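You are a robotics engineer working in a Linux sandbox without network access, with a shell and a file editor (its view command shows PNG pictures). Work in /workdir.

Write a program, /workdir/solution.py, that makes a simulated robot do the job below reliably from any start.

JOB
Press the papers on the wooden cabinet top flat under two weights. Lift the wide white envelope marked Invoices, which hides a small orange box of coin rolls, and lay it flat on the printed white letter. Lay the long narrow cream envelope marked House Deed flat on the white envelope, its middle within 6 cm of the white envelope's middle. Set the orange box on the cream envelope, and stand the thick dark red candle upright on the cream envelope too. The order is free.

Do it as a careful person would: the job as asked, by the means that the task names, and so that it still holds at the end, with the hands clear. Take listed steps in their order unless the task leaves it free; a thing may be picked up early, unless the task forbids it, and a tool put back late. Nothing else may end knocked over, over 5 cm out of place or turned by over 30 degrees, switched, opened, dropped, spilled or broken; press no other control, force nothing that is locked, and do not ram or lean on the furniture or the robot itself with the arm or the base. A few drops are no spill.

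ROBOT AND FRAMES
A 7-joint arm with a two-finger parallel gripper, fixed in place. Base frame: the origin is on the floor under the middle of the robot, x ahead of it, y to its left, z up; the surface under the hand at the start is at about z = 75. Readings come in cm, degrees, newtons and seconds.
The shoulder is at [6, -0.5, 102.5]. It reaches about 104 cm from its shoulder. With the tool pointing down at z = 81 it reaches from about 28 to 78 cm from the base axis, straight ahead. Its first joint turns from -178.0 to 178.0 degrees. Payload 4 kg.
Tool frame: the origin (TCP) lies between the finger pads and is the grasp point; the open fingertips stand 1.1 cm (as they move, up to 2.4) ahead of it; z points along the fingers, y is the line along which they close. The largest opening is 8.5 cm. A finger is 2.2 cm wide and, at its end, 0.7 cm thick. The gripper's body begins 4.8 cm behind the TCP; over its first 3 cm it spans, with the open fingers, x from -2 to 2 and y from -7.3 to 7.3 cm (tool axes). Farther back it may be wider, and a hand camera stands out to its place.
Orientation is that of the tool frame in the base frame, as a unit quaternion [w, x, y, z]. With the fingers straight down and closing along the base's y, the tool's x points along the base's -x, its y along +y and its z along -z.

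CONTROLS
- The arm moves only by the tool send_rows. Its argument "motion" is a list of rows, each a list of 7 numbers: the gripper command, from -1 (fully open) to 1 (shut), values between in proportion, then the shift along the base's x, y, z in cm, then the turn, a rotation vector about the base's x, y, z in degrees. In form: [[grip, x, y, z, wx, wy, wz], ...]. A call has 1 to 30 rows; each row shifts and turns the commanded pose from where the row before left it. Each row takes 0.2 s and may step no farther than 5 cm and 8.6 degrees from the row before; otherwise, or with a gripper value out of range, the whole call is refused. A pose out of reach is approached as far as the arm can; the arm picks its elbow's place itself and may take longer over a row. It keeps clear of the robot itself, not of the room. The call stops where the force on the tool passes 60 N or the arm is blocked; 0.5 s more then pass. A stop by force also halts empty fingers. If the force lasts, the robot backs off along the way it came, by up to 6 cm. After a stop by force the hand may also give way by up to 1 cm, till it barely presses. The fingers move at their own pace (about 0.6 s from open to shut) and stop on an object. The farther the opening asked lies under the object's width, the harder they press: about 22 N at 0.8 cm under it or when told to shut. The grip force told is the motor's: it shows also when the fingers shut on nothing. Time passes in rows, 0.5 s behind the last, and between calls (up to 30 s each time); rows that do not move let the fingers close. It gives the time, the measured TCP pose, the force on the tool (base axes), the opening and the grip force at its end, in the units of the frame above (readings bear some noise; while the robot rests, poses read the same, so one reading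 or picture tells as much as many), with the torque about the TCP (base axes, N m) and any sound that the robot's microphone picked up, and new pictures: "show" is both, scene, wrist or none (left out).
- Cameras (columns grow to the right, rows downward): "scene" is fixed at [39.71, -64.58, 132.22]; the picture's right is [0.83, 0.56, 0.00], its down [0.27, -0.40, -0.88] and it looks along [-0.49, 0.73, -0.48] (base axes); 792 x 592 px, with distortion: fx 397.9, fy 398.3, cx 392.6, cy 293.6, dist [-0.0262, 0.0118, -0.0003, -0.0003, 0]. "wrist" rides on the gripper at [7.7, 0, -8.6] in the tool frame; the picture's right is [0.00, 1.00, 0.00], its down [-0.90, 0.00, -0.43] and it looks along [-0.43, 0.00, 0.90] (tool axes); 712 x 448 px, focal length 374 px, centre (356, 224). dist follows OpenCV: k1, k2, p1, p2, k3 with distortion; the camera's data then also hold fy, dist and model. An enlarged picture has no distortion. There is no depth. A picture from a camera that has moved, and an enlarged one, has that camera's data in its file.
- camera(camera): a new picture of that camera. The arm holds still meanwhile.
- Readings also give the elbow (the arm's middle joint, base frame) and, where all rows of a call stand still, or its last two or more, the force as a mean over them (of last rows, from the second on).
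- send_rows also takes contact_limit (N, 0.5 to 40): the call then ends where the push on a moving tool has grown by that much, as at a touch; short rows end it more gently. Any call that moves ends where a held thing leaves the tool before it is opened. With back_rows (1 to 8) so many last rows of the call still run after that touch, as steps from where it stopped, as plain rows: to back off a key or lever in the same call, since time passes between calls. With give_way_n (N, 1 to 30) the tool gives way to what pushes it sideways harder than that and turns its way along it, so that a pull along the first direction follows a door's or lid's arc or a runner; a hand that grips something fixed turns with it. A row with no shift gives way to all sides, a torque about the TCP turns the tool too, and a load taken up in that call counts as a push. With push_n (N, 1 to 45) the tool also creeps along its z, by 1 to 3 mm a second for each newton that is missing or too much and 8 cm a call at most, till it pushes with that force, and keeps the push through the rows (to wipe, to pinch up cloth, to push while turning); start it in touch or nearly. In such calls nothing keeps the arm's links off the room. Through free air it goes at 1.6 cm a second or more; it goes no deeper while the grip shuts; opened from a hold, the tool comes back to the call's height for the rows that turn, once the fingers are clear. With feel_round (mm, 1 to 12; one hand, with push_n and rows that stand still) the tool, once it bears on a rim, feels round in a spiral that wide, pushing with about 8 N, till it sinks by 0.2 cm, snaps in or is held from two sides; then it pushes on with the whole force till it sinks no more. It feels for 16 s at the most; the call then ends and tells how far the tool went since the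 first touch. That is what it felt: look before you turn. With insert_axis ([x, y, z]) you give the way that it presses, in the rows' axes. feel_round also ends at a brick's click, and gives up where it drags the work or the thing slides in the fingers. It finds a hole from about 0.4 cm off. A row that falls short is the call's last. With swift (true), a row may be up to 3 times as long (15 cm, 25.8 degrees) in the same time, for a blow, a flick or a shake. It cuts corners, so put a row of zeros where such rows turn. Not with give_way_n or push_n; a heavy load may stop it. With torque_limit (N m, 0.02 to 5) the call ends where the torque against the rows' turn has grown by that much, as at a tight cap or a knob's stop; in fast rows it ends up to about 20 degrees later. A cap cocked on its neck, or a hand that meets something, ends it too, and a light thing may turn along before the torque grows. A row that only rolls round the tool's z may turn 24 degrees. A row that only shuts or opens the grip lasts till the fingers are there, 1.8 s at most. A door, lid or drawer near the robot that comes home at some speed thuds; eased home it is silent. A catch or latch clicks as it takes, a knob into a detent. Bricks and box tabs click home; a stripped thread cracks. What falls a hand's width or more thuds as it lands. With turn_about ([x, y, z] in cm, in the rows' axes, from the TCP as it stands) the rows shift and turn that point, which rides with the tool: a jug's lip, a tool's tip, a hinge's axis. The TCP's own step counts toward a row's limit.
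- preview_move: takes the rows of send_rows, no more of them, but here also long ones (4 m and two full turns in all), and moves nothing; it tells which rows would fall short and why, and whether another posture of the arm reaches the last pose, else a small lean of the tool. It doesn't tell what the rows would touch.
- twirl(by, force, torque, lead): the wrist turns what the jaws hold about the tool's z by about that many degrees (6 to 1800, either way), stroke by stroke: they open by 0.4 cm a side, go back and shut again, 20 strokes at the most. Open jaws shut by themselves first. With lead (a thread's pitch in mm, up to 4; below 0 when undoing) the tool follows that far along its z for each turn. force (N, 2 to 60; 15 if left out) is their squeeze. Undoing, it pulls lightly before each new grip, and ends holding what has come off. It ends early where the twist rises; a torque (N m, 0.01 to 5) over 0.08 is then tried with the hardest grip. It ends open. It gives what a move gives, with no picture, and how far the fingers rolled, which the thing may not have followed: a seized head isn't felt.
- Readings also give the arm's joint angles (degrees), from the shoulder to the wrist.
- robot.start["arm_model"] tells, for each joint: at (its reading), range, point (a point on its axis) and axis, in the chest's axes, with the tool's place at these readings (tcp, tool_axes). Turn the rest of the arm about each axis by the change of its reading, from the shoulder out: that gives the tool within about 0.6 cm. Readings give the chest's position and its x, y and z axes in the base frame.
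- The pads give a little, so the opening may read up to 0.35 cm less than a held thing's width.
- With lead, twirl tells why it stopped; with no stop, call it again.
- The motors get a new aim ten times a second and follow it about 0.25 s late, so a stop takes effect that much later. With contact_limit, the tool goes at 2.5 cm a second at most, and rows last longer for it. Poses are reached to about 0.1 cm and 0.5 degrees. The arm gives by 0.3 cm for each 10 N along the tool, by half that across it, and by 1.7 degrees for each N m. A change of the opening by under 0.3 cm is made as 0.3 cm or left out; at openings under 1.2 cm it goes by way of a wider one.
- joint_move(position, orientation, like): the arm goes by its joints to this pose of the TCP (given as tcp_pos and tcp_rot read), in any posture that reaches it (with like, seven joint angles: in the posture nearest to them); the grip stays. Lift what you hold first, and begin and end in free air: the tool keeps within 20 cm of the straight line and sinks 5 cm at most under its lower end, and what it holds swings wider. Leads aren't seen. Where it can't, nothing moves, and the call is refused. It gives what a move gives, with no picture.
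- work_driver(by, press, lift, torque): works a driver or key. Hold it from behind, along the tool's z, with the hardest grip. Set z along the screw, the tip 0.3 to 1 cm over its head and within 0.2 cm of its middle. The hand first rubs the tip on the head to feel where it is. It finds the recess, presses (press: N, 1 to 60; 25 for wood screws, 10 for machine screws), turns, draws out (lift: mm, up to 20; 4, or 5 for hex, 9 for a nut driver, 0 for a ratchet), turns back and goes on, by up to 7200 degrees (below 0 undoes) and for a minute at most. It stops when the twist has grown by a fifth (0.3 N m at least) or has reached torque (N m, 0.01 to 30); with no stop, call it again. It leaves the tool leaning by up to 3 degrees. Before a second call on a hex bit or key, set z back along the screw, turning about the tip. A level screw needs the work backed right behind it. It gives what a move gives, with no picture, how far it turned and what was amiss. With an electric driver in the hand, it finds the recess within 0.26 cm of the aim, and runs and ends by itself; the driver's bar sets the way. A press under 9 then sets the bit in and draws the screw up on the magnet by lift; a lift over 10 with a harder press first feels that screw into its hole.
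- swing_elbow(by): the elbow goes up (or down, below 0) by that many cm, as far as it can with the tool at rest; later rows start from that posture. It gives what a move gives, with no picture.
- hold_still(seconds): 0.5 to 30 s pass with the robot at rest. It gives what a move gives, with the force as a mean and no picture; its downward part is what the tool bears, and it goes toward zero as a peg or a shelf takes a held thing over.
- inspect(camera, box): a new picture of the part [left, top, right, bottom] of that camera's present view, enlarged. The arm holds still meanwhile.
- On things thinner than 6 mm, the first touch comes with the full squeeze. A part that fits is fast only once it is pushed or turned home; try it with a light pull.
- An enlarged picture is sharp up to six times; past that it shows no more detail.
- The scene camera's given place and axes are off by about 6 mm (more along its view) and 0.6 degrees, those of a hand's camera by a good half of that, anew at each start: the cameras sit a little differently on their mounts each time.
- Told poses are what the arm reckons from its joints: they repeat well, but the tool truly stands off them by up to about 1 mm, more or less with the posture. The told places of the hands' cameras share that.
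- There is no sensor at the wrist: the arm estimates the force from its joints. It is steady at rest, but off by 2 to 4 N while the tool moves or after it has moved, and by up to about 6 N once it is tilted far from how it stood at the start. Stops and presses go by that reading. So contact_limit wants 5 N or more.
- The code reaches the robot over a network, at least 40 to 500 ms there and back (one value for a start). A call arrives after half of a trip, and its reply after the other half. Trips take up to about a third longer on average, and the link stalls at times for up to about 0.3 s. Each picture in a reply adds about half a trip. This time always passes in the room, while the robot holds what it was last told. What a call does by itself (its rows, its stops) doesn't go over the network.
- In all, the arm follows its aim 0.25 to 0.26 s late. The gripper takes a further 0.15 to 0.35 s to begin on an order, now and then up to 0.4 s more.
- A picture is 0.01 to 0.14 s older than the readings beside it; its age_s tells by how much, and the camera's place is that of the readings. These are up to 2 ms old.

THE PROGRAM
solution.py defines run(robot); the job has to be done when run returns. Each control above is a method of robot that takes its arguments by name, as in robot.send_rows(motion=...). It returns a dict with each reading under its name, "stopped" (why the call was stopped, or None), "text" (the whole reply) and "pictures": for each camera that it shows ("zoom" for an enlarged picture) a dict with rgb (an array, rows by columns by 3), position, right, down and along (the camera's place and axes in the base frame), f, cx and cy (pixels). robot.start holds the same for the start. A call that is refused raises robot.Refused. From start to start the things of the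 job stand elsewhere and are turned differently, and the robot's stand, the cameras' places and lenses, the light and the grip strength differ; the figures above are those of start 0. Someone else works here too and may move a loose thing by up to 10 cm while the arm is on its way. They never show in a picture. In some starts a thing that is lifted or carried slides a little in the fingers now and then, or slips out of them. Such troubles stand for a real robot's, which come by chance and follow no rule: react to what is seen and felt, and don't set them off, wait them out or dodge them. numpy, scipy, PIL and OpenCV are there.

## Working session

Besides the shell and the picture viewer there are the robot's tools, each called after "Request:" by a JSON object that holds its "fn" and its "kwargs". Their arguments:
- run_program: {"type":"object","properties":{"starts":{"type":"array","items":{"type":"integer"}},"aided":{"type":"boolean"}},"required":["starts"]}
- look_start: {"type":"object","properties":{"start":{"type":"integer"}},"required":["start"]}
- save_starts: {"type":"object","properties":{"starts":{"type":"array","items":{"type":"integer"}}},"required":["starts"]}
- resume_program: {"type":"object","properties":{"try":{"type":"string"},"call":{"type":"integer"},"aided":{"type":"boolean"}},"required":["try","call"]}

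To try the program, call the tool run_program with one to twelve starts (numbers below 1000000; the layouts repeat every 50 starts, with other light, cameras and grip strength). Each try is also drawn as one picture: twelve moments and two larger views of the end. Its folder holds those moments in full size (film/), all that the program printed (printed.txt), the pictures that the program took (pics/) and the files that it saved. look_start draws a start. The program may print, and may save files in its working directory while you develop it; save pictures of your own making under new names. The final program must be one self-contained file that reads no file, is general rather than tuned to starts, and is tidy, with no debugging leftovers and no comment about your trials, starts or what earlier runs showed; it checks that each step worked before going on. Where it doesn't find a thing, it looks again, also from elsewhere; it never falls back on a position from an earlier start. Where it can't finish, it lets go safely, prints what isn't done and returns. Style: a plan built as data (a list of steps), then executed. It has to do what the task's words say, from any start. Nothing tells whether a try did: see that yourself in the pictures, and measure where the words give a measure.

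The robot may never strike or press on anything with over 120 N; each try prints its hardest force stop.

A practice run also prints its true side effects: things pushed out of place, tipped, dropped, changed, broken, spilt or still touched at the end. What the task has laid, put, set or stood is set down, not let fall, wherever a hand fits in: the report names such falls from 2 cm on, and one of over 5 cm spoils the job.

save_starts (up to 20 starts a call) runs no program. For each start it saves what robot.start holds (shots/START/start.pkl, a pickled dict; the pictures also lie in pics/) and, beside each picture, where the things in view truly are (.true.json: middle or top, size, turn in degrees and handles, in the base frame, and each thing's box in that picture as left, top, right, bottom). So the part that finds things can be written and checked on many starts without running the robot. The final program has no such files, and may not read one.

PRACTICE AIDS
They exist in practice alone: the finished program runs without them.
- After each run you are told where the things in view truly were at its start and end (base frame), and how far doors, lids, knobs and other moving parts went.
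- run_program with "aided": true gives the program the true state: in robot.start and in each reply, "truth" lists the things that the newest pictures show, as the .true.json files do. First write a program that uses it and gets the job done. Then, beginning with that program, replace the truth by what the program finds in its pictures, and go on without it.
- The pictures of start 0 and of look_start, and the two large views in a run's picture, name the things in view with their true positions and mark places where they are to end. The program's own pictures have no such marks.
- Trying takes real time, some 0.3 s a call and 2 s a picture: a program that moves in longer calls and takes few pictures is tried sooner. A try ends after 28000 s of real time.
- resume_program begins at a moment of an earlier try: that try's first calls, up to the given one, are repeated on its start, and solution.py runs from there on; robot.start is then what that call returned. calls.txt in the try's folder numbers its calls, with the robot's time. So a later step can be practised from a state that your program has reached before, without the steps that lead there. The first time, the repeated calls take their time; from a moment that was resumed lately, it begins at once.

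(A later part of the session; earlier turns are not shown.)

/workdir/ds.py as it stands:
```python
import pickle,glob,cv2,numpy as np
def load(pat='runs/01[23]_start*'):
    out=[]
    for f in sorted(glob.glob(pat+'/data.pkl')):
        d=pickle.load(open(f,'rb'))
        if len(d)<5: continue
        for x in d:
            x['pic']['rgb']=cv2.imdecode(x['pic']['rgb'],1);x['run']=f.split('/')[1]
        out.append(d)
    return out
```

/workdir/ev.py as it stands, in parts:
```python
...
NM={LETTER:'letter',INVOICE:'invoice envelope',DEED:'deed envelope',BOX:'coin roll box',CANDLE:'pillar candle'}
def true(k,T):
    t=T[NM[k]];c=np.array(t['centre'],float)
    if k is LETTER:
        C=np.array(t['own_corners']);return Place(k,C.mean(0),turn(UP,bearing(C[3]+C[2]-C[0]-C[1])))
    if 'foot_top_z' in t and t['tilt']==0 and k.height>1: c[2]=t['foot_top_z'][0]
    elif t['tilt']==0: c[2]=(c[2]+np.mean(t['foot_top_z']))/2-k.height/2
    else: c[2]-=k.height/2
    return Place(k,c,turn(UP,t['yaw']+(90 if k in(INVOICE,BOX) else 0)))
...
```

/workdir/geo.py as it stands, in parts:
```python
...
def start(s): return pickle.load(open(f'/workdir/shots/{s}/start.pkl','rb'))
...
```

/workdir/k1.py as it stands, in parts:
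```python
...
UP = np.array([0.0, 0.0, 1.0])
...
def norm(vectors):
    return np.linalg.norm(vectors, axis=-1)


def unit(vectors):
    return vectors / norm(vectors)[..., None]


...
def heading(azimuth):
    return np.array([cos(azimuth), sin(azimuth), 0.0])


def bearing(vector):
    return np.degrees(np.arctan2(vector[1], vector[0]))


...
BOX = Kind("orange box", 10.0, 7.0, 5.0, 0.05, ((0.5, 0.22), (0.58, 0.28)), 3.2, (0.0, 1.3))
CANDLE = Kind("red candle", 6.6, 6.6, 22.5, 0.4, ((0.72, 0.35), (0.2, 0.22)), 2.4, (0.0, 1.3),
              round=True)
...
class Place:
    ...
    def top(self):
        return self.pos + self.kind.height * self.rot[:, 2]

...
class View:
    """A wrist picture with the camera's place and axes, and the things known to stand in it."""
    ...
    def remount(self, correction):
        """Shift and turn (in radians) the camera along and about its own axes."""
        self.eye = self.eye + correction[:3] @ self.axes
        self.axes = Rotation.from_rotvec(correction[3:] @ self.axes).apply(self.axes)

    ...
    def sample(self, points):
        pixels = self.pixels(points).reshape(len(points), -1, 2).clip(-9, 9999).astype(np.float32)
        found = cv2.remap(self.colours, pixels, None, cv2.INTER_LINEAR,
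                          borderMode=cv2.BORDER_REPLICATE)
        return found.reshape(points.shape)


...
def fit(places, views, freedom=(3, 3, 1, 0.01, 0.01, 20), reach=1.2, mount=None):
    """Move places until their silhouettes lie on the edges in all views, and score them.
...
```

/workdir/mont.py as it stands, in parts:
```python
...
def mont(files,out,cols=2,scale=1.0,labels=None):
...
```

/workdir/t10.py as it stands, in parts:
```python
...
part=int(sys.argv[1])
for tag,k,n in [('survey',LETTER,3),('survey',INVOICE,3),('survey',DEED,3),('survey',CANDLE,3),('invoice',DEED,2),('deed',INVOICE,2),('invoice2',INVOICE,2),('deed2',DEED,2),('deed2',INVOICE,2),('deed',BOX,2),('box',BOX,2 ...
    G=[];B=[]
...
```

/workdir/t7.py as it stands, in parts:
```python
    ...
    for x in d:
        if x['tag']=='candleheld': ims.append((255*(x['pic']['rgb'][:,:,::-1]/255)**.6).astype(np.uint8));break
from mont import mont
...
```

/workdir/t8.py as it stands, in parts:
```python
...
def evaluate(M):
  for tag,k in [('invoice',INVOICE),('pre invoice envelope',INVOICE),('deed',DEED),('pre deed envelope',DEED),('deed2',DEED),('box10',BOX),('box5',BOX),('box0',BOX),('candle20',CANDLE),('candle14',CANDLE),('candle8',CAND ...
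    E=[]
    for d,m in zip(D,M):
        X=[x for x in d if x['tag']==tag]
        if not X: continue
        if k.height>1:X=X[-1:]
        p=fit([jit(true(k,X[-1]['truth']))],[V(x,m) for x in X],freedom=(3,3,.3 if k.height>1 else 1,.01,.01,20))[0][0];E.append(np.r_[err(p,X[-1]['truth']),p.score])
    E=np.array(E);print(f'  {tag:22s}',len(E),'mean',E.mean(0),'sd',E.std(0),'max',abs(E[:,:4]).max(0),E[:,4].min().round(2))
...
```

View /workdir/start0/pics/000_scene.png

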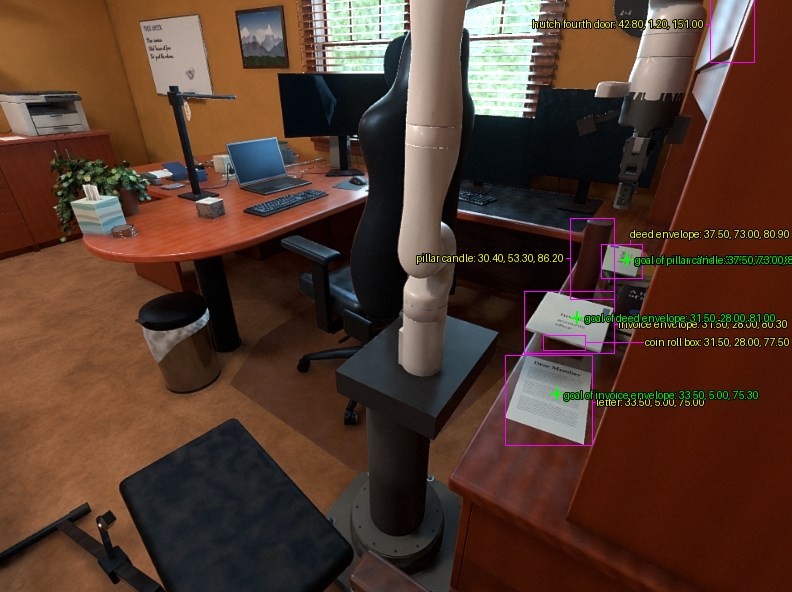

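```bash
cd /workdir && ls runs runs/013_start*/ | head -120; cat t9.py; cat mont.py; python3 - <<'E'
import pickle,json
d=pickle.load(open('shots/0/start.pkl','rb'))
print(d.keys())
import glob
print(glob.glob('shots/0/**/*',recursive=True))
for f in glob.glob('shots/0/**/*scene*.true.json',recursive=True):
    for t in json.load(open(f)) if isinstance(json.load(open(f)),list) else json.load(open(f))['things']: print(t)
E
```

```text
runs:
002_start1
004_start0
005_start0
006_start0
007_start0
008_start0
009_start0
009_start1
009_start4
009_start6
010_start1
010_start10
010_start11
010_start12
010_start13
010_start2
010_start3
010_start4
010_start5
010_start7
010_start8
010_start9
011_start14
011_start4
012_start0
012_start1
012_start2
012_start3
012_start4
012_start5
012_start6
012_start7
013_start0
013_start10
013_start11
013_start12
013_start13
013_start14
013_start15
013_start16
013_start8
013_start9

runs/013_start0/:
calls.txt
data.pkl
film
film.png
pics
printed.txt
solution.py

runs/013_start10/:
calls.txt
data.pkl
film
film.png
pics
printed.txt
solution.py

runs/013_start11/:
calls.txt
data.pkl
film
film.png
pics
printed.txt
solution.py

runs/013_start12/:
calls.txt
data.pkl
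film
film.png
pics
printed.txt
solution.py

runs/013_start13/:
calls.txt
data.pkl
film
film.png
pics
printed.txt
solution.py

runs/013_start14/:
calls.txt
data.pkl
film
film.png
pics
printed.txt
solution.py

runs/013_start15/:
calls.txt
data.pkl
film
film.png
pics
printed.txt
solution.py

runs/013_start16/:
calls.txt
data.pkl
film
film.png
pics
printed.txt
solution.py

runs/013_start8/:
calls.txt
data.pkl
film
from ev import *
D=load();rows=[]
import pickle
M=[]
for d in D:
    X=[x for x in d if x['tag'] in ('survey','invoice')];T=X[-1]['truth'];T={**[x for x in d if x['tag']=='laid'][0]['truth'],**T}
    V=[View(x['pic']) for x in X]
    P,m=fit([true(k,T) for k in (LETTER,INVOICE,DEED,CANDLE)],V,mount=(.25,.25,.4,.3,.3,.3));M.append(m)
    L=P[0].pos;xs=np.arange(L[0]-25,L[0],.1);ys=np.arange(L[1]-15,P[2].pos[1]+10,1.)
    G=np.stack(np.meshgrid(xs,ys,[TOP-.3],indexing='ij'),-1)[:,:,0];out=[]
    for v in V:
        c=np.log(v.sample(G));ch=norm(c[4:]-c[:-4]);sh=v.shows(G)[2:-2];out.append(np.where(sh,ch,np.nan))
    A=np.hstack(out);prof=np.nan_to_num(np.nanpercentile(A,40,axis=1))*(np.isfinite(A).sum(1)>30);e=true(LETTER,T).pos[0]-9
    k=prof.argmax();far=abs(xs[2:-2]-xs[k+2])>1.5
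    print(d[0]['run'],e,round(xs[k+2]-e,2),prof[k].round(2),prof[far].max().round(2),(xs[2:-2][far][prof[far].argmax()]-e).round(1),prof[xs[2:-2]>e+1.5].max().round(2))
pickle.dump(M,open('mounts.pkl','wb'))
import sys,cv2,numpy as np
def mont(files,out,cols=2,scale=1.0,labels=None):
    ims=[cv2.imread(f) if isinstance(f,str) else f for f in files]
    h=max(i.shape[0] for i in ims); w=max(i.shape[1] for i in ims)
    rows=(len(ims)+cols-1)//cols
    M=np.zeros((rows*h,cols*w,3),np.uint8)
    for k,i in enumerate(ims):
        r,c=divmod(k,cols); M[r*h:r*h+i.shape[0],c*w:c*w+i.shape[1]]=i
        lab=labels[k] if labels else (files[k][-28:] if isinstance(files[k],str) else str(k))
        cv2.putText(M,lab,(c*w+4,r*h+16),0,0.55,(0,255,255),1)
    if scale!=1: M=cv2.resize(M,None,fx=scale,fy=scale,interpolation=cv2.INTER_AREA)
    cv2.imwrite(out,M)
if __name__=='__main__':
    mont(sys.argv[4:],sys.argv[1],int(sys.argv[2]),float(sys.argv[3]))
dict_keys(['stopped', 'text', 'time_s', 'tcp_pos', 'tcp_rot', 'contact_force', 'wrist_torque', 'opening', 'finger_force', 'joint angles', 'elbow', 'chest position', 'chest axes', 'pictures', 'arm_model'])
['shots/0/start.pkl', 'shots/0/pics', 'shots/0/pics/000_wrist.true.json', 'shots/0/pics/000_scene.png', 'shots/0/pics/000_wrist.json', 'shots/0/pics/000_scene.json', 'shots/0/pics/000_scene.true.json', 'shots/0/pics/000_wrist.png']
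{'name': 'invoice envelope', 'centre': [31.5, 28.0, 80.3], 'size': [16.5, 21.5, 0.7], 'yaw': 0.0, 'tilt': 0, 'foot_top_z': [80.0, 80.7], 'box': [524, 291, 614, 353]}
{'name': 'letter', 'centre': [33.5, 5.0, 75.0], 'corners': [[39.3, 16.5, 75.0], [25.4, 15.0, 75.0], [27.7, -6.5, 75.0], [41.6, -5.0, 75.0]], 'top_z': 75.0, 'own_corners': [[27.7, -6.5, 75.0], [41.6, -5.0, 75.0], [39.3, 16.5, 75.0], [25.4, 15.0, 75.0]], 'lies_open': 1.0, 'box': [505, 355, 592, 445]}
{'name': 'deed envelope', 'centre': [37.5, 73.0, 80.9], 'size': [24.0, 10.5, 0.6], 'yaw': 90.0, 'tilt': 0, 'foot_top_z': [80.6, 81.2], 'box': [601, 244, 642, 278]}
{'name': 'coin roll box', 'centre': [31.5, 28.0, 77.5], 'size': [7.0, 10.0, 5.0], 'yaw': 90.0, 'tilt': 0, 'foot_top_z': [75.0, 80.0], 'box': [543, 335, 585, 350]}
{'name': 'pillar candle', 'centre': [30.4, 53.3, 86.2], 'size': [6.6, 6.6, 22.5], 'yaw': -31.0, 'tilt': 0, 'foot_top_z': [75.0, 97.5], 'box': [570, 218, 614, 299]}
{'name': 'framed lake photo', 'centre': [54.5, 2.8, 88.3], 'size': [20.0, 14.6, 26.6], 'yaw': -97.0, 'tilt': 0, 'foot_top_z': [75.0, 101.6]}
{'name': 'hutch fourth door', 'centre': [42.8, 1.2, 151.0], 'handles': [[42.8, 16.9, 134.4]], 'moves': 'turns', 'axis': [0.0, 0.0, 1.0], 'pivot': [42.1, -18.1, 134.0], 'now': 0.0, 'shut_open': [0.0, 95.0], 'box': [710, -9, 754, 62]}
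{'name': 'pale blue award panel', 'centre': [53.1, -12.4, 87.7], 'size': [10.0, 12.8, 25.3], 'yaw': -100.0, 'tilt': 0, 'foot_top_z': [75.0, 100.3]}
{'name': 'small framed photo', 'centre': [52.0, 36.7, 86.2], 'size': [8.5, 5.6, 12.3], 'yaw': -85.0, 'tilt': 0, 'foot_top_z': [80.0, 92.3]}
```

View /workdir/runs/013_start10/film.png

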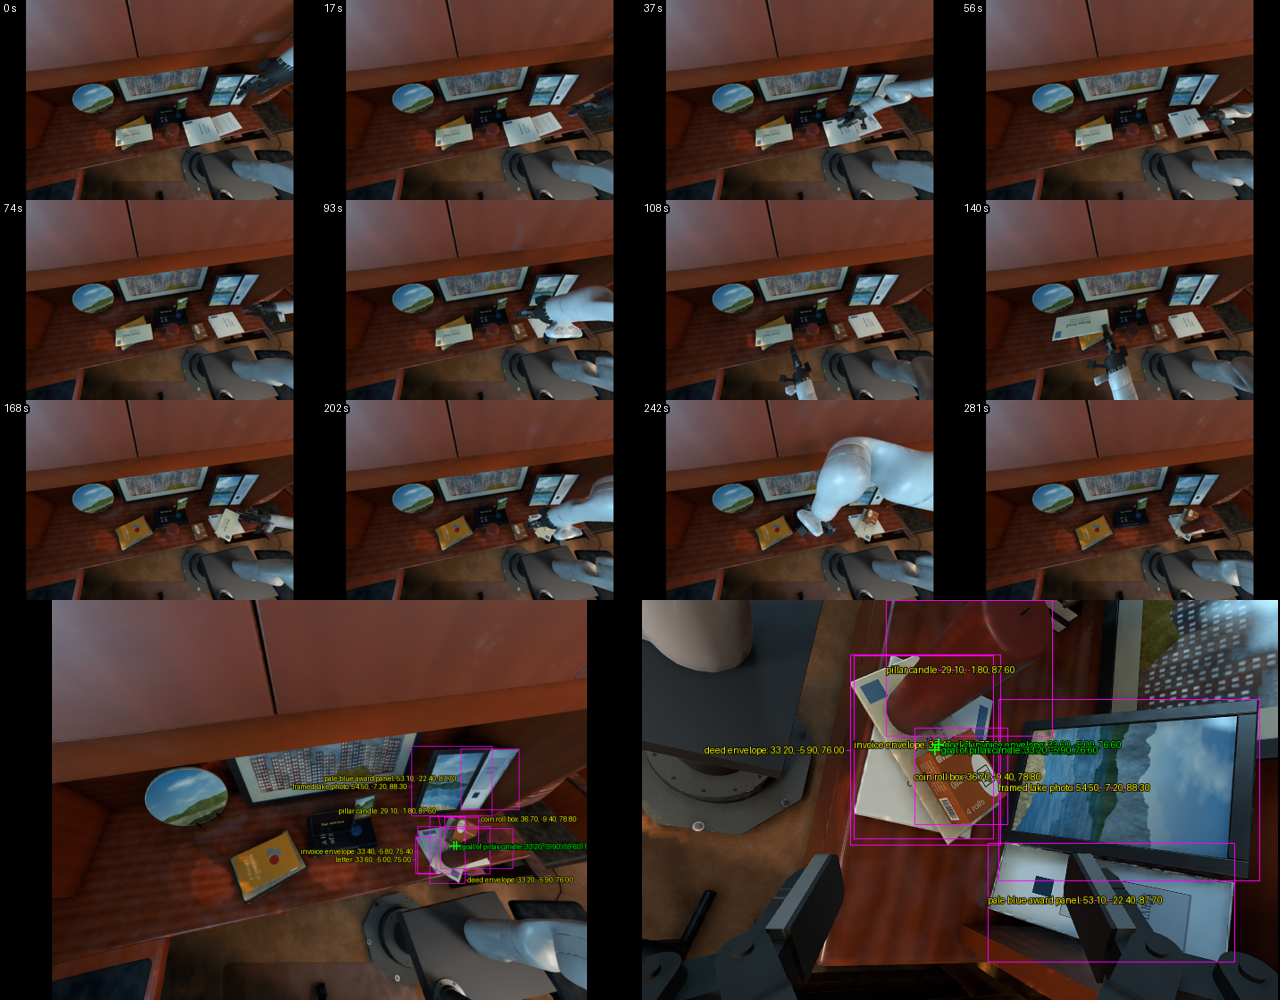

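```bash
cd /workdir && cat runs/013_start10/printed.txt; wc -l runs/013_start10/calls.txt; tail -5 runs/013_start10/calls.txt; python3 - <<'E'
from ds import load
import cv2,numpy as np
from mont import mont
D=load('runs/013_start10')
d=D[0]
ims=[(255*(x['pic']['rgb'][:,:,::-1]/255)**.7).astype(np.uint8) for x in d]
mont(ims,'v/all10.png',6,.45,[x['tag'] for x in d])
print(len(d))
E
```

```text
pinched [0.  0.1 9.6] 0.72
pinched [9.  0.1 6.7] 0.61
DONE 280.7
163 runs/013_start10/calls.txt
159 275.4 s joint_move
160 276.4 s joint_move
161 278.4 s joint_move
162 280.7 s joint_move
163 280.7 s camera
41
```

View /workdir/v/all10.png

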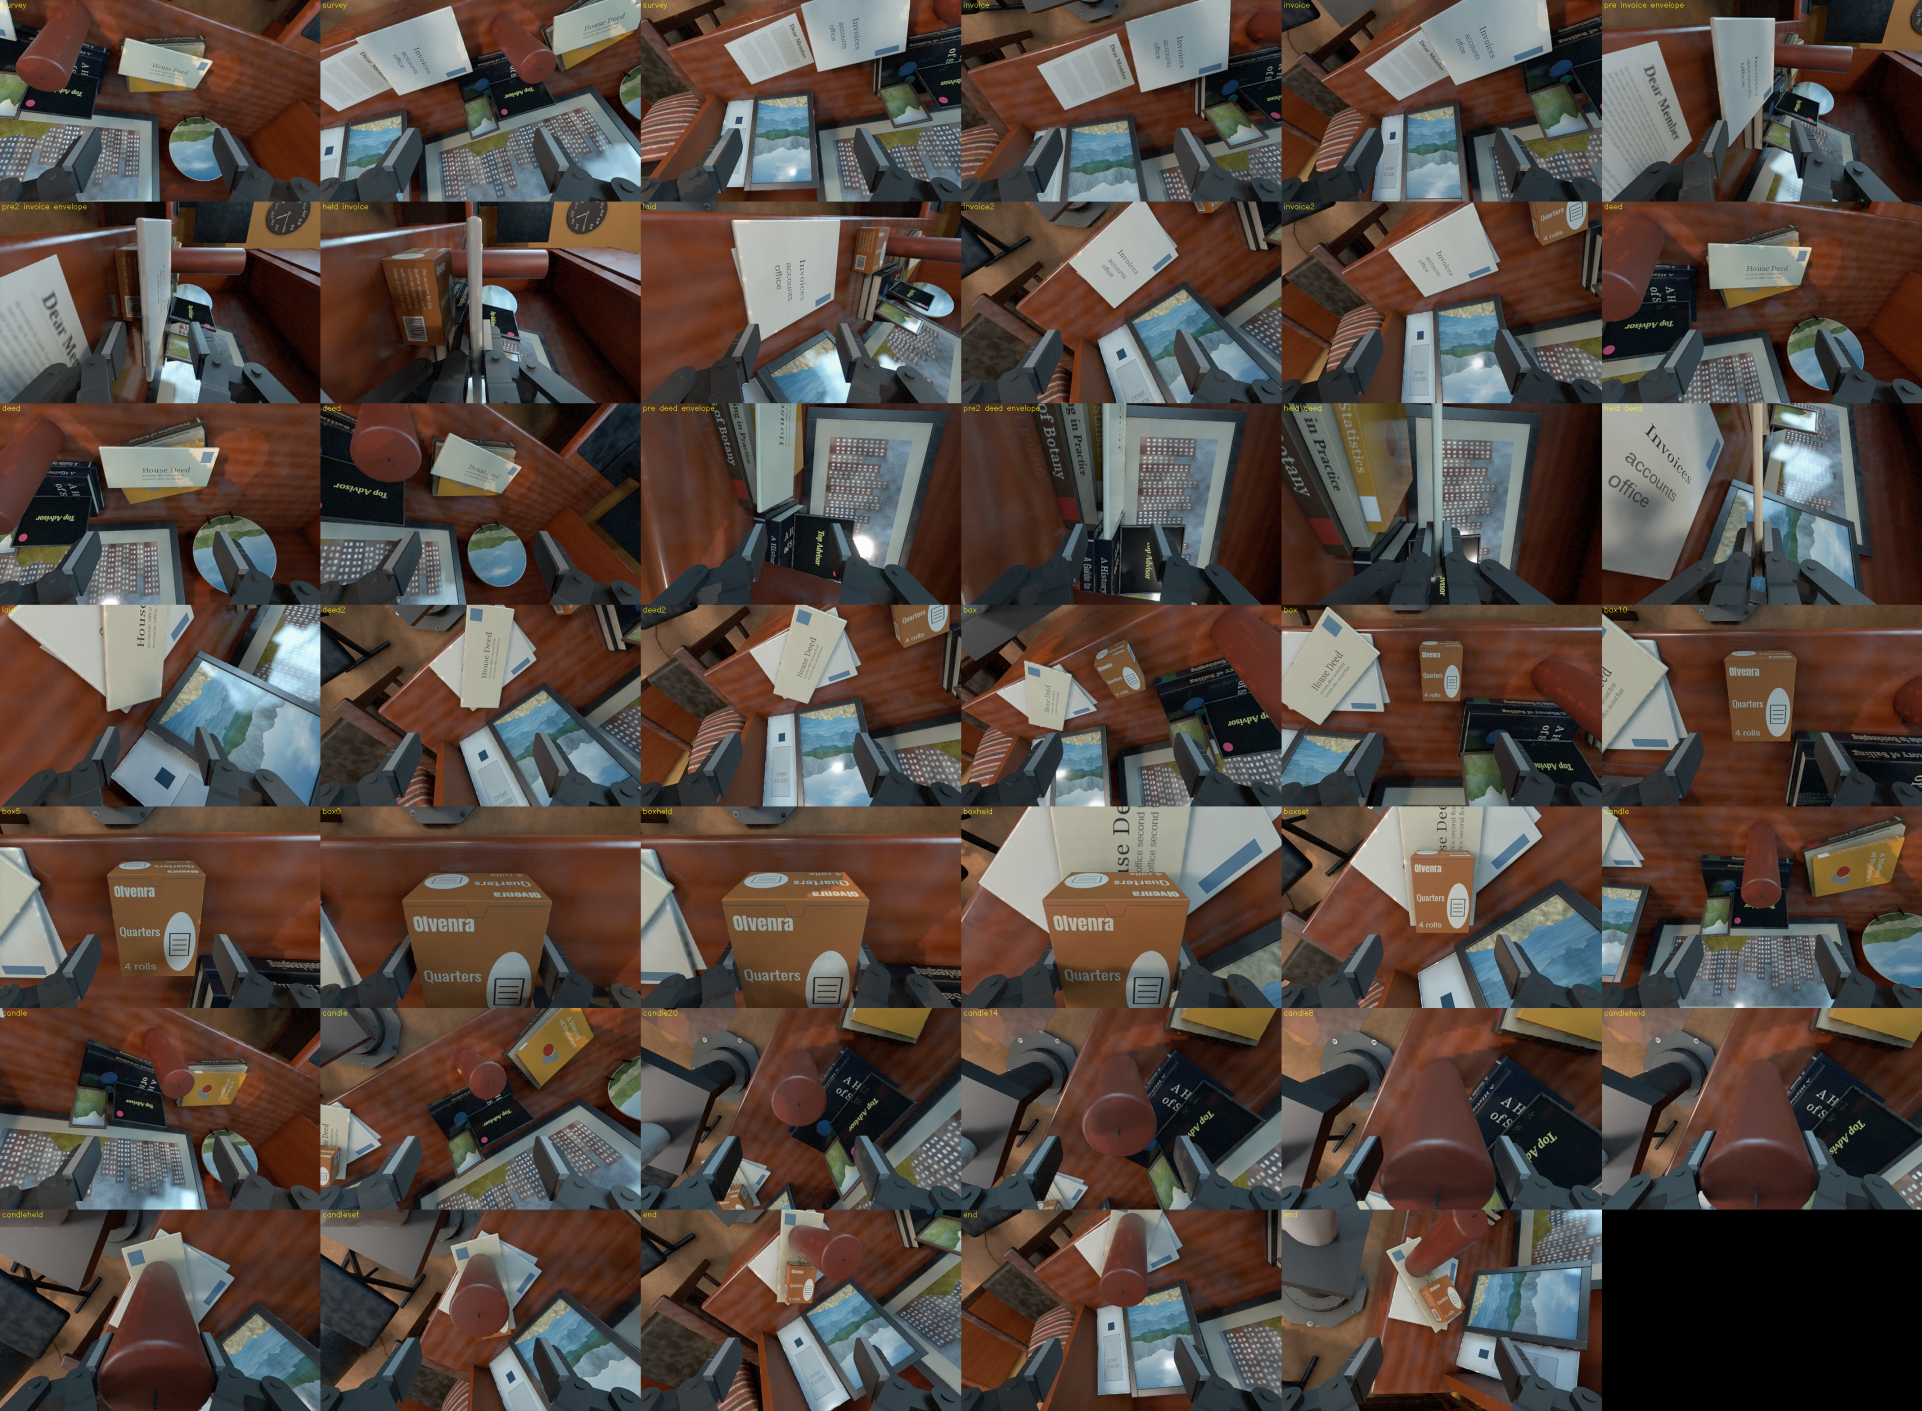

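```bash
cd /workdir && grep -h MOVED runs/*/printed.txt | grep -v "lay\|lift\|carry" | cut -c1-200 | head -30; cat > t11.py <<'E'
from ev import *
import pickle
D=load();M=pickle.load(open('mounts.pkl','rb'))
def V(x,m):
    v=View(x['pic']);v.remount(m);return v
for tag,k in (('boxheld',BOX),('candleheld',CANDLE)):
  for fr in ((.3,.3,1,.01,.01,2),(1,1,1,5,5,2)):
    E=[]
    for d,m in zip(D,M):
        for x in d:
            if x['tag']!=tag: continue
            t=true(k,x['truth']);v=V(x,m)
            c=[fit([replace(t,pos=t.pos+UP*(s+.3))],[v],freedom=fr,reach=.6)[0][0] for s in (-3,-2,-1,0,1,2)]
            p=max(c,key=lambda p:p.score);e=p.top-t.top
            bad=[q.score for q in c if abs(q.top[2]-t.top[2])>.8]
            E.append(np.r_[e,p.tilt,p.score,max(bad,default=0),x['truth'][NM[k]]['tilt']])
    E=np.array(E);print(tag,fr,len(E),'\n mean',E.mean(0),'\n sd',E.std(0),'\n max',abs(E).max(0),'min score',E[:,4].min(),'margin',(E[:,4]-E[:,5]).min())
E
python3 t11.py
```

```text
MOVED box 279.6 coin roll box [31.5, 23.0, 77.5] [30.8, 28.6, 77.5] 90.0 89.0 tcp [31.5 23.  82.5]
boxheld (0.3, 0.3, 1, 0.01, 0.01, 2) 31 
 mean [ 0.06 -0.04 -0.22  0.    0.56  0.33  0.23] 
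 sd [0.11 0.13 0.08 0.   0.06 0.05 0.42] 
 max [0.3  0.36 0.37 0.   0.65 0.45 1.  ] min score 0.4260739280679206 margin 0.11290757353145187
boxheld (1, 1, 1, 5, 5, 2) 31 
 mean [ 0.15 -0.09 -0.19  0.84  0.57  0.41  0.23] 
 sd [0.15 0.2  0.12 0.6  0.05 0.06 0.42] 
 max [0.49 0.55 0.4  2.6  0.66 0.53 1.  ] min score 0.4511706104542756 margin 0.0395069885845834
candleheld (0.3, 0.3, 1, 0.01, 0.01, 2) 31 
 mean [-0.06  0.02  0.13  0.    0.57  0.53  0.35] 
 sd [0.14 0.13 0.74 0.   0.11 0.1  0.48] 
 max [0.42 0.27 2.3  0.   0.75 0.69 1.  ] min score 0.38392290567302373 margin 0.0
candleheld (1, 1, 1, 5, 5, 2) 31 
 mean [-0.06  0.03  0.11  0.43  0.58  0.55  0.35] 
 sd [0.16 0.18 0.72 0.24 0.11 0.1  0.48] 
 max [0.42 0.46 2.3  0.99 0.77 0.71 1.  ] min score 0.3905685698398016 margin 0.0
```

```bash
cd /workdir && python3 - <<'E'
from ev import *
from mont import mont
D=load();ims=[];L=[]
for d in D:
    ref=[x for x in d if x['tag']=='candle8']
    for x in d:
        if x['tag']=='candleheld':
            s=x['pos'][2]-x['truth']['pillar candle']['centre'][2]-8.5
            print(x['run'],round(s,2),x['opening'],end=' | ')
            ims.append((255*(x['pic']['rgb'][:,:,::-1]/255)**.7).astype(np.uint8));L.append(x['run']+' %.1f'%s)
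    print()
mont(ims[:20],'v/ch.png',4,.6,L)
E
```

```text
012_start1 -0.08 6.59 | 012_start1 0.04 6.59 | 

012_start3 0.03 6.52 | 012_start3 0.05 6.52 | 
012_start4 2.97 6.48 | 012_start4 0.71 6.48 | 012_start4 1.27 6.48 | 
012_start5 -0.03 6.59 | 012_start5 -0.09 6.59 | 
012_start6 0.05 6.55 | 012_start6 0.09 6.55 | 

013_start0 1.81 6.55 | 013_start0 0.09 6.52 | 013_start0 0.01 6.52 | 
013_start10 0.01 6.59 | 013_start10 0.13 6.59 | 
013_start11 -0.08 6.59 | 013_start11 0.31 6.59 | 
013_start12 -0.01 6.6 | 013_start12 -0.07 6.6 | 
013_start13 0.04 6.47 | 013_start13 -0.02 6.47 | 
013_start14 -0.15 6.53 | 013_start14 0.29 6.47 | 
013_start15 2.72 6.46 | 013_start15 0.0 6.46 | 013_start15 -0.09 6.46 | 

013_start8 -0.03 6.48 | 013_start8 0.43 6.48 | 
013_start9 -0.04 6.6 | 013_start9 -0.02 6.6 | 
```

View /workdir/v/ch.png

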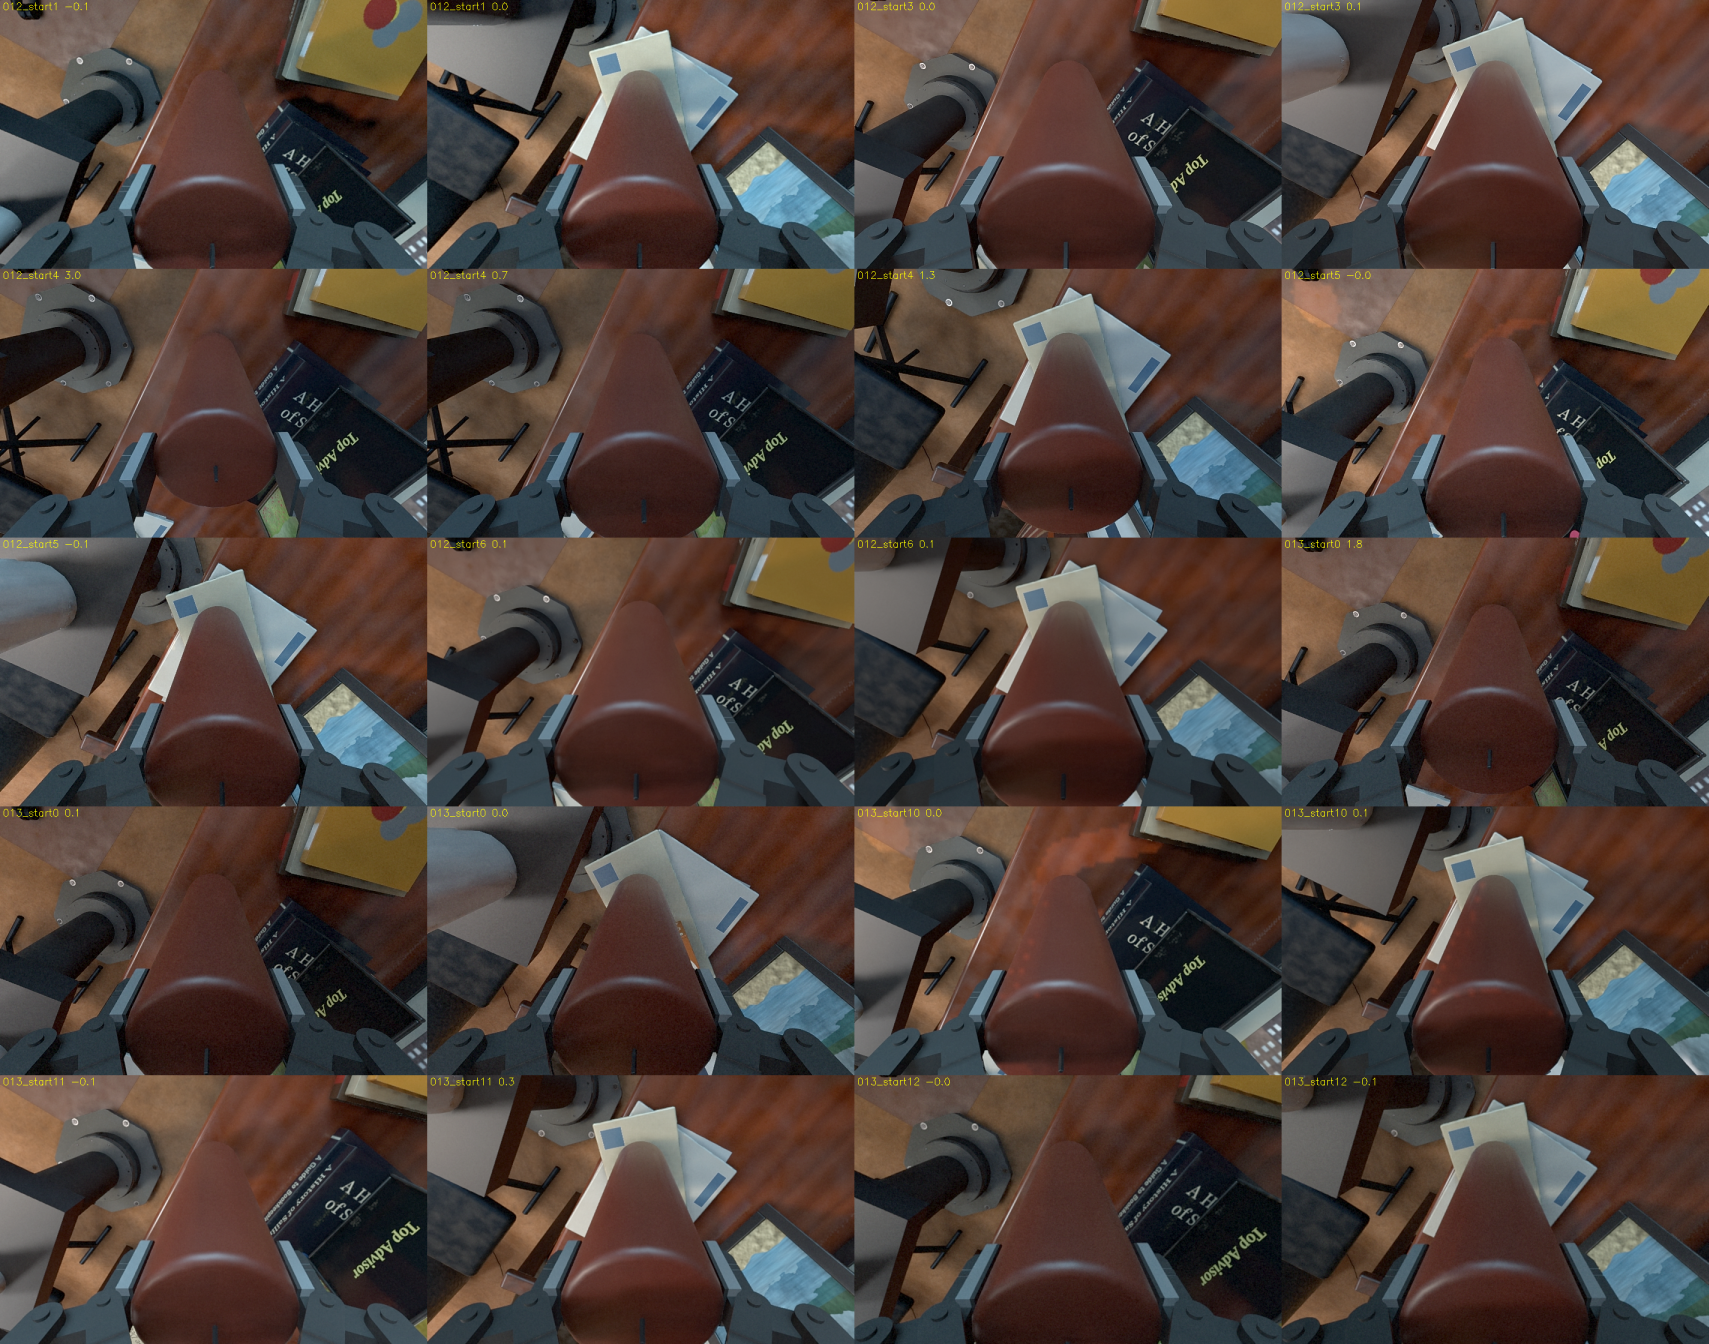

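```bash
cd /workdir && cat > t12.py <<'E'
from ev import *
import pickle
D=load();M=pickle.load(open('mounts.pkl','rb'))
def V(x,m):
    v=View(x['pic']);v.remount(m);return v
def texture(view,pts,s1,s2):
    g=np.log(view.sample(pts).mean(-1));g=cv2.GaussianBlur(g,(0,0),s1)-cv2.GaussianBlur(g,(0,0),s2)
    return unit(g.ravel())
for s1,s2 in ((1,4),(1.5,6),(2,8)):
 for tag,ref,k,g in (('boxheld','box0',BOX,2),('candleheld','candle8',CANDLE,2.75)):
    E=[]
    for d,m in zip(D,M):
        for x in d:
            if x['tag']==ref: r=x
            if x['tag']!=tag: continue
            t0=true(k,r['truth']);t=true(k,x['truth']);sag=(x['pos'][2]-t.top[2])-(r['pos'][2]-t0.top[2])
            G=np.stack(np.meshgrid(np.arange(0,k.length/2+1,.1),np.arange(-2.2,2.2,.1),[-g],indexing='ij'),-1)[:,:,0]
            a=texture(V(r,m),r['pos']+G@r['rot'].T,s1,s2);v=V(x,m)
            S=np.arange(-.5,4.5,.1);c=np.array([a@texture(v,x['pos']+(G+[0,0,s])@x['rot'].T,s1,s2) for s in S])
            i=c.argmax();E.append([sag,S[i]-sag,c[i],c[abs(S-S[i])>.7].max()])
    E=np.array(E);print(s1,tag,len(E),'mean',E.mean(0),'sd',E.std(0),'maxerr',abs(E[:,1]).max().round(2),'min',E[:,2].min().round(2),'2nd',E[:,3].max().round(2),'margin',(E[:,2]-E[:,3]).min().round(2))
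    if s1==1.5: print(E[E[:,0]>.4].T)
E
python3 t12.py
```

```text
1 boxheld 31 mean [0.13 0.04 0.9  0.06] sd [0.28 0.07 0.07 0.07] maxerr 0.17 min 0.74 2nd 0.24 margin 0.62
1 candleheld 31 mean [ 0.38 -0.04  0.72  0.12] sd [0.8  0.15 0.16 0.09] maxerr 0.66 min 0.3 2nd 0.27 margin 0.13
1.5 boxheld 31 mean [0.13 0.04 0.94 0.19] sd [0.28 0.07 0.05 0.08] maxerr 0.17 min 0.81 2nd 0.41 margin 0.52
[[ 1.36  0.59  0.76]
 [ 0.14 -0.09  0.04]
 [ 0.94  0.95  0.88]
 [ 0.41  0.18  0.26]]
1.5 candleheld 31 mean [ 0.38 -0.05  0.76  0.12] sd [0.8  0.17 0.18 0.11] maxerr 0.66 min 0.33 2nd 0.39 margin 0.36
[[ 3.06  0.79  1.35  1.94  0.43  0.41  2.81  0.46]
 [-0.66 -0.09 -0.45 -0.24 -0.23 -0.21 -0.11  0.04]
 [ 0.91  0.91  0.33  0.95  0.67  0.35  0.85  0.76]
 [ 0.39  0.24 -0.03  0.14  0.18 -0.07  0.13  0.12]]
2 boxheld 31 mean [0.13 0.04 0.94 0.35] sd [0.28 0.08 0.05 0.06] maxerr 0.24 min 0.84 2nd 0.47 margin 0.42
2 candleheld 31 mean [ 0.38 -0.08  0.79  0.16] sd [0.8  0.19 0.19 0.13] maxerr 0.56 min 0.36 2nd 0.56 margin 0.31
```

```bash
cd /workdir && cat > t13.py <<'E'
from ev import *
import pickle
D=load();M=pickle.load(open('mounts.pkl','rb'))
def V(x,m):
    v=View(x['pic']);v.remount(m);return v
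def texture(view,pts,s1=1.5,s2=6):
    g=np.log(view.sample(pts).mean(-1));g=cv2.GaussianBlur(g,(0,0),s1)-cv2.GaussianBlur(g,(0,0),s2)
    return unit(g.ravel())
for hov,ref,k,g in (('box10','box0',BOX,2),('candle20','candle8',CANDLE,2.75),('candle14','candle8',CANDLE,2.75)):
    E=[]
    for d,m in zip(D,M):
        for x in d:
            if x['tag']==hov: h=x
            if x['tag']!=ref: continue
            G=np.stack(np.meshgrid(np.arange(0,k.length/2+1,.1),np.arange(-2.2,2.2,.1),[-g],indexing='ij'),-1)[:,:,0]
            P=x['pos']+G@x['rot'].T
            a=texture(V(h,m),P);v=V(x,m)
            S=np.arange(-1,1.01,.1);c=np.array([a@texture(v,P+s*UP) for s in S])
            false=max(a@texture(v,P+s*UP+r*heading(b)) for s in S[::2] for r in (2,3.5,5) for b in range(0,360,45))
            t=true(k,x['truth']);fr=(3,3,.3,.01,.01,20)
            p=fit([t],[v],fr)[0][0]
            f=[fit([replace(t,pos=t.pos+r*heading(b+bearing(x['rot'][:,0])))],[v],fr)[0][0] for r in (3,5) for b in range(0,360,90)]
            f=max(q.score for q in f if norm(q.pos-t.pos)>1)
            E.append([S[c.argmax()],c.max(),false,p.score,f])
    E=np.array(E);print(hov,len(E),'mean',E.mean(0),'sd',E.std(0),'min',E.min(0),'max',E.max(0))
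E
python3 t13.py
```

```text
box10 16 mean [-0.07  0.64  0.35  0.59  0.56] sd [0.08 0.09 0.06 0.03 0.02] min [-0.2   0.53  0.21  0.52  0.53] max [0.1  0.94 0.43 0.64 0.59]
candle20 17 mean [-0.19  0.87  0.28  0.68  0.42] sd [0.07 0.05 0.06 0.06 0.05] min [-0.3   0.73  0.22  0.59  0.31] max [-0.1   0.92  0.42  0.77  0.48]
candle14 17 mean [-0.16  0.86  0.32  0.68  0.42] sd [0.06 0.05 0.06 0.06 0.05] min [-0.3   0.77  0.23  0.59  0.31] max [-0.1   0.92  0.44  0.77  0.48]
```

```bash
cd /workdir && cat > t13.py <<'E'
from ev import *
import pickle
D=load();M=pickle.load(open('mounts.pkl','rb'))
def V(x,m):
    v=View(x['pic']);v.remount(m);return v
def texture(view,pts,s1=1.5,s2=6):
    g=np.log(view.sample(pts).mean(-1));g=cv2.GaussianBlur(g,(0,0),s1)-cv2.GaussianBlur(g,(0,0),s2)
    return unit(g.ravel())
for x0,x1 in ((0,1),(.8,.6),(.8,.3),(1.2,.5)):
 print(x0,x1)
 for hov,ref,held,k,g in (('box10','box0','boxheld',BOX,2),('candle20','candle8','candleheld',CANDLE,2.75)):
    E=[];H=[]
    G=np.stack(np.meshgrid(np.arange(x0,k.length/2+x1,.1),np.arange(-2.2,2.2,.1),[-g],indexing='ij'),-1)[:,:,0]
    for d,m in zip(D,M):
        for x in d:
            if x['tag']==hov: h=x
            if x['tag']==held:
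                t0=true(k,r['truth']);t=true(k,x['truth']);sag=(x['pos'][2]-t.top[2])-(r['pos'][2]-t0.top[2])
                a=texture(V(r,m),r['pos']+G@r['rot'].T);v=V(x,m)
                S=np.arange(-.5,4.5,.1);c=np.array([a@texture(v,x['pos']+(G+[0,0,s])@x['rot'].T) for s in S])
                i=c.argmax();H.append([abs(S[i]-sag),c[i],c[i]-c[abs(S-S[i])>.7].max()])
            if x['tag']!=ref: continue
            r=x;P=x['pos']+G@x['rot'].T
            a=texture(V(h,m),P);v=V(x,m)
            S=np.arange(-.5,.51,.1);c=np.array([a@texture(v,P+s*UP) for s in S])
            false=max(a@texture(v,P+s*UP+r*heading(b)) for s in S[::2] for r in (2,3.5,5) for b in range(0,360,45))
            E.append([S[c.argmax()],c.max(),false])
    E=np.array(E);print('  ',hov,len(E),'mean',E.mean(0),'min',E.min(0),'max',E.max(0),'| held err max',np.max(H,0)[0].round(2),'min',np.min(H,0)[1:])
E
python3 t13.py
```

```text
0 1
   box10 16 mean [-0.07  0.64  0.34] min [-0.2   0.53  0.2 ] max [0.1  0.94 0.42] | held err max 0.17 min [0.81 0.52]
   candle20 17 mean [-0.19  0.87  0.25] min [-0.3   0.73  0.17] max [-0.1   0.92  0.41] | held err max 0.66 min [0.33 0.36]
0.8 0.6
   box10 16 mean [-0.03  0.91  0.47] min [-0.2   0.88  0.3 ] max [0.1  0.98 0.61] | held err max 0.24 min [0.9  0.59]
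   candle20 17 mean [-0.19  0.9   0.28] min [-0.3   0.8   0.19] max [-0.1   0.95  0.48] | held err max 0.66 min [0.41 0.44]
0.8 0.3
   box10 16 mean [-0.03  0.98  0.49] min [-0.2   0.92  0.41] max [0.1  0.99 0.57] | held err max 0.24 min [0.9  0.69]
   candle20 17 mean [-0.19  0.89  0.33] min [-0.3   0.8   0.19] max [-0.1   0.95  0.62] | held err max 0.66 min [0.44 0.16]
1.2 0.5
   box10 16 mean [-0.03  0.93  0.51] min [-0.2   0.88  0.35] max [-0.    0.99  0.62] | held err max 0.24 min [0.92 0.64]
   candle20 17 mean [-0.19  0.89  0.29] min [-0.3   0.81  0.19] max [-0.1   0.94  0.5 ] | held err max 0.66 min [0.46 0.34]
```

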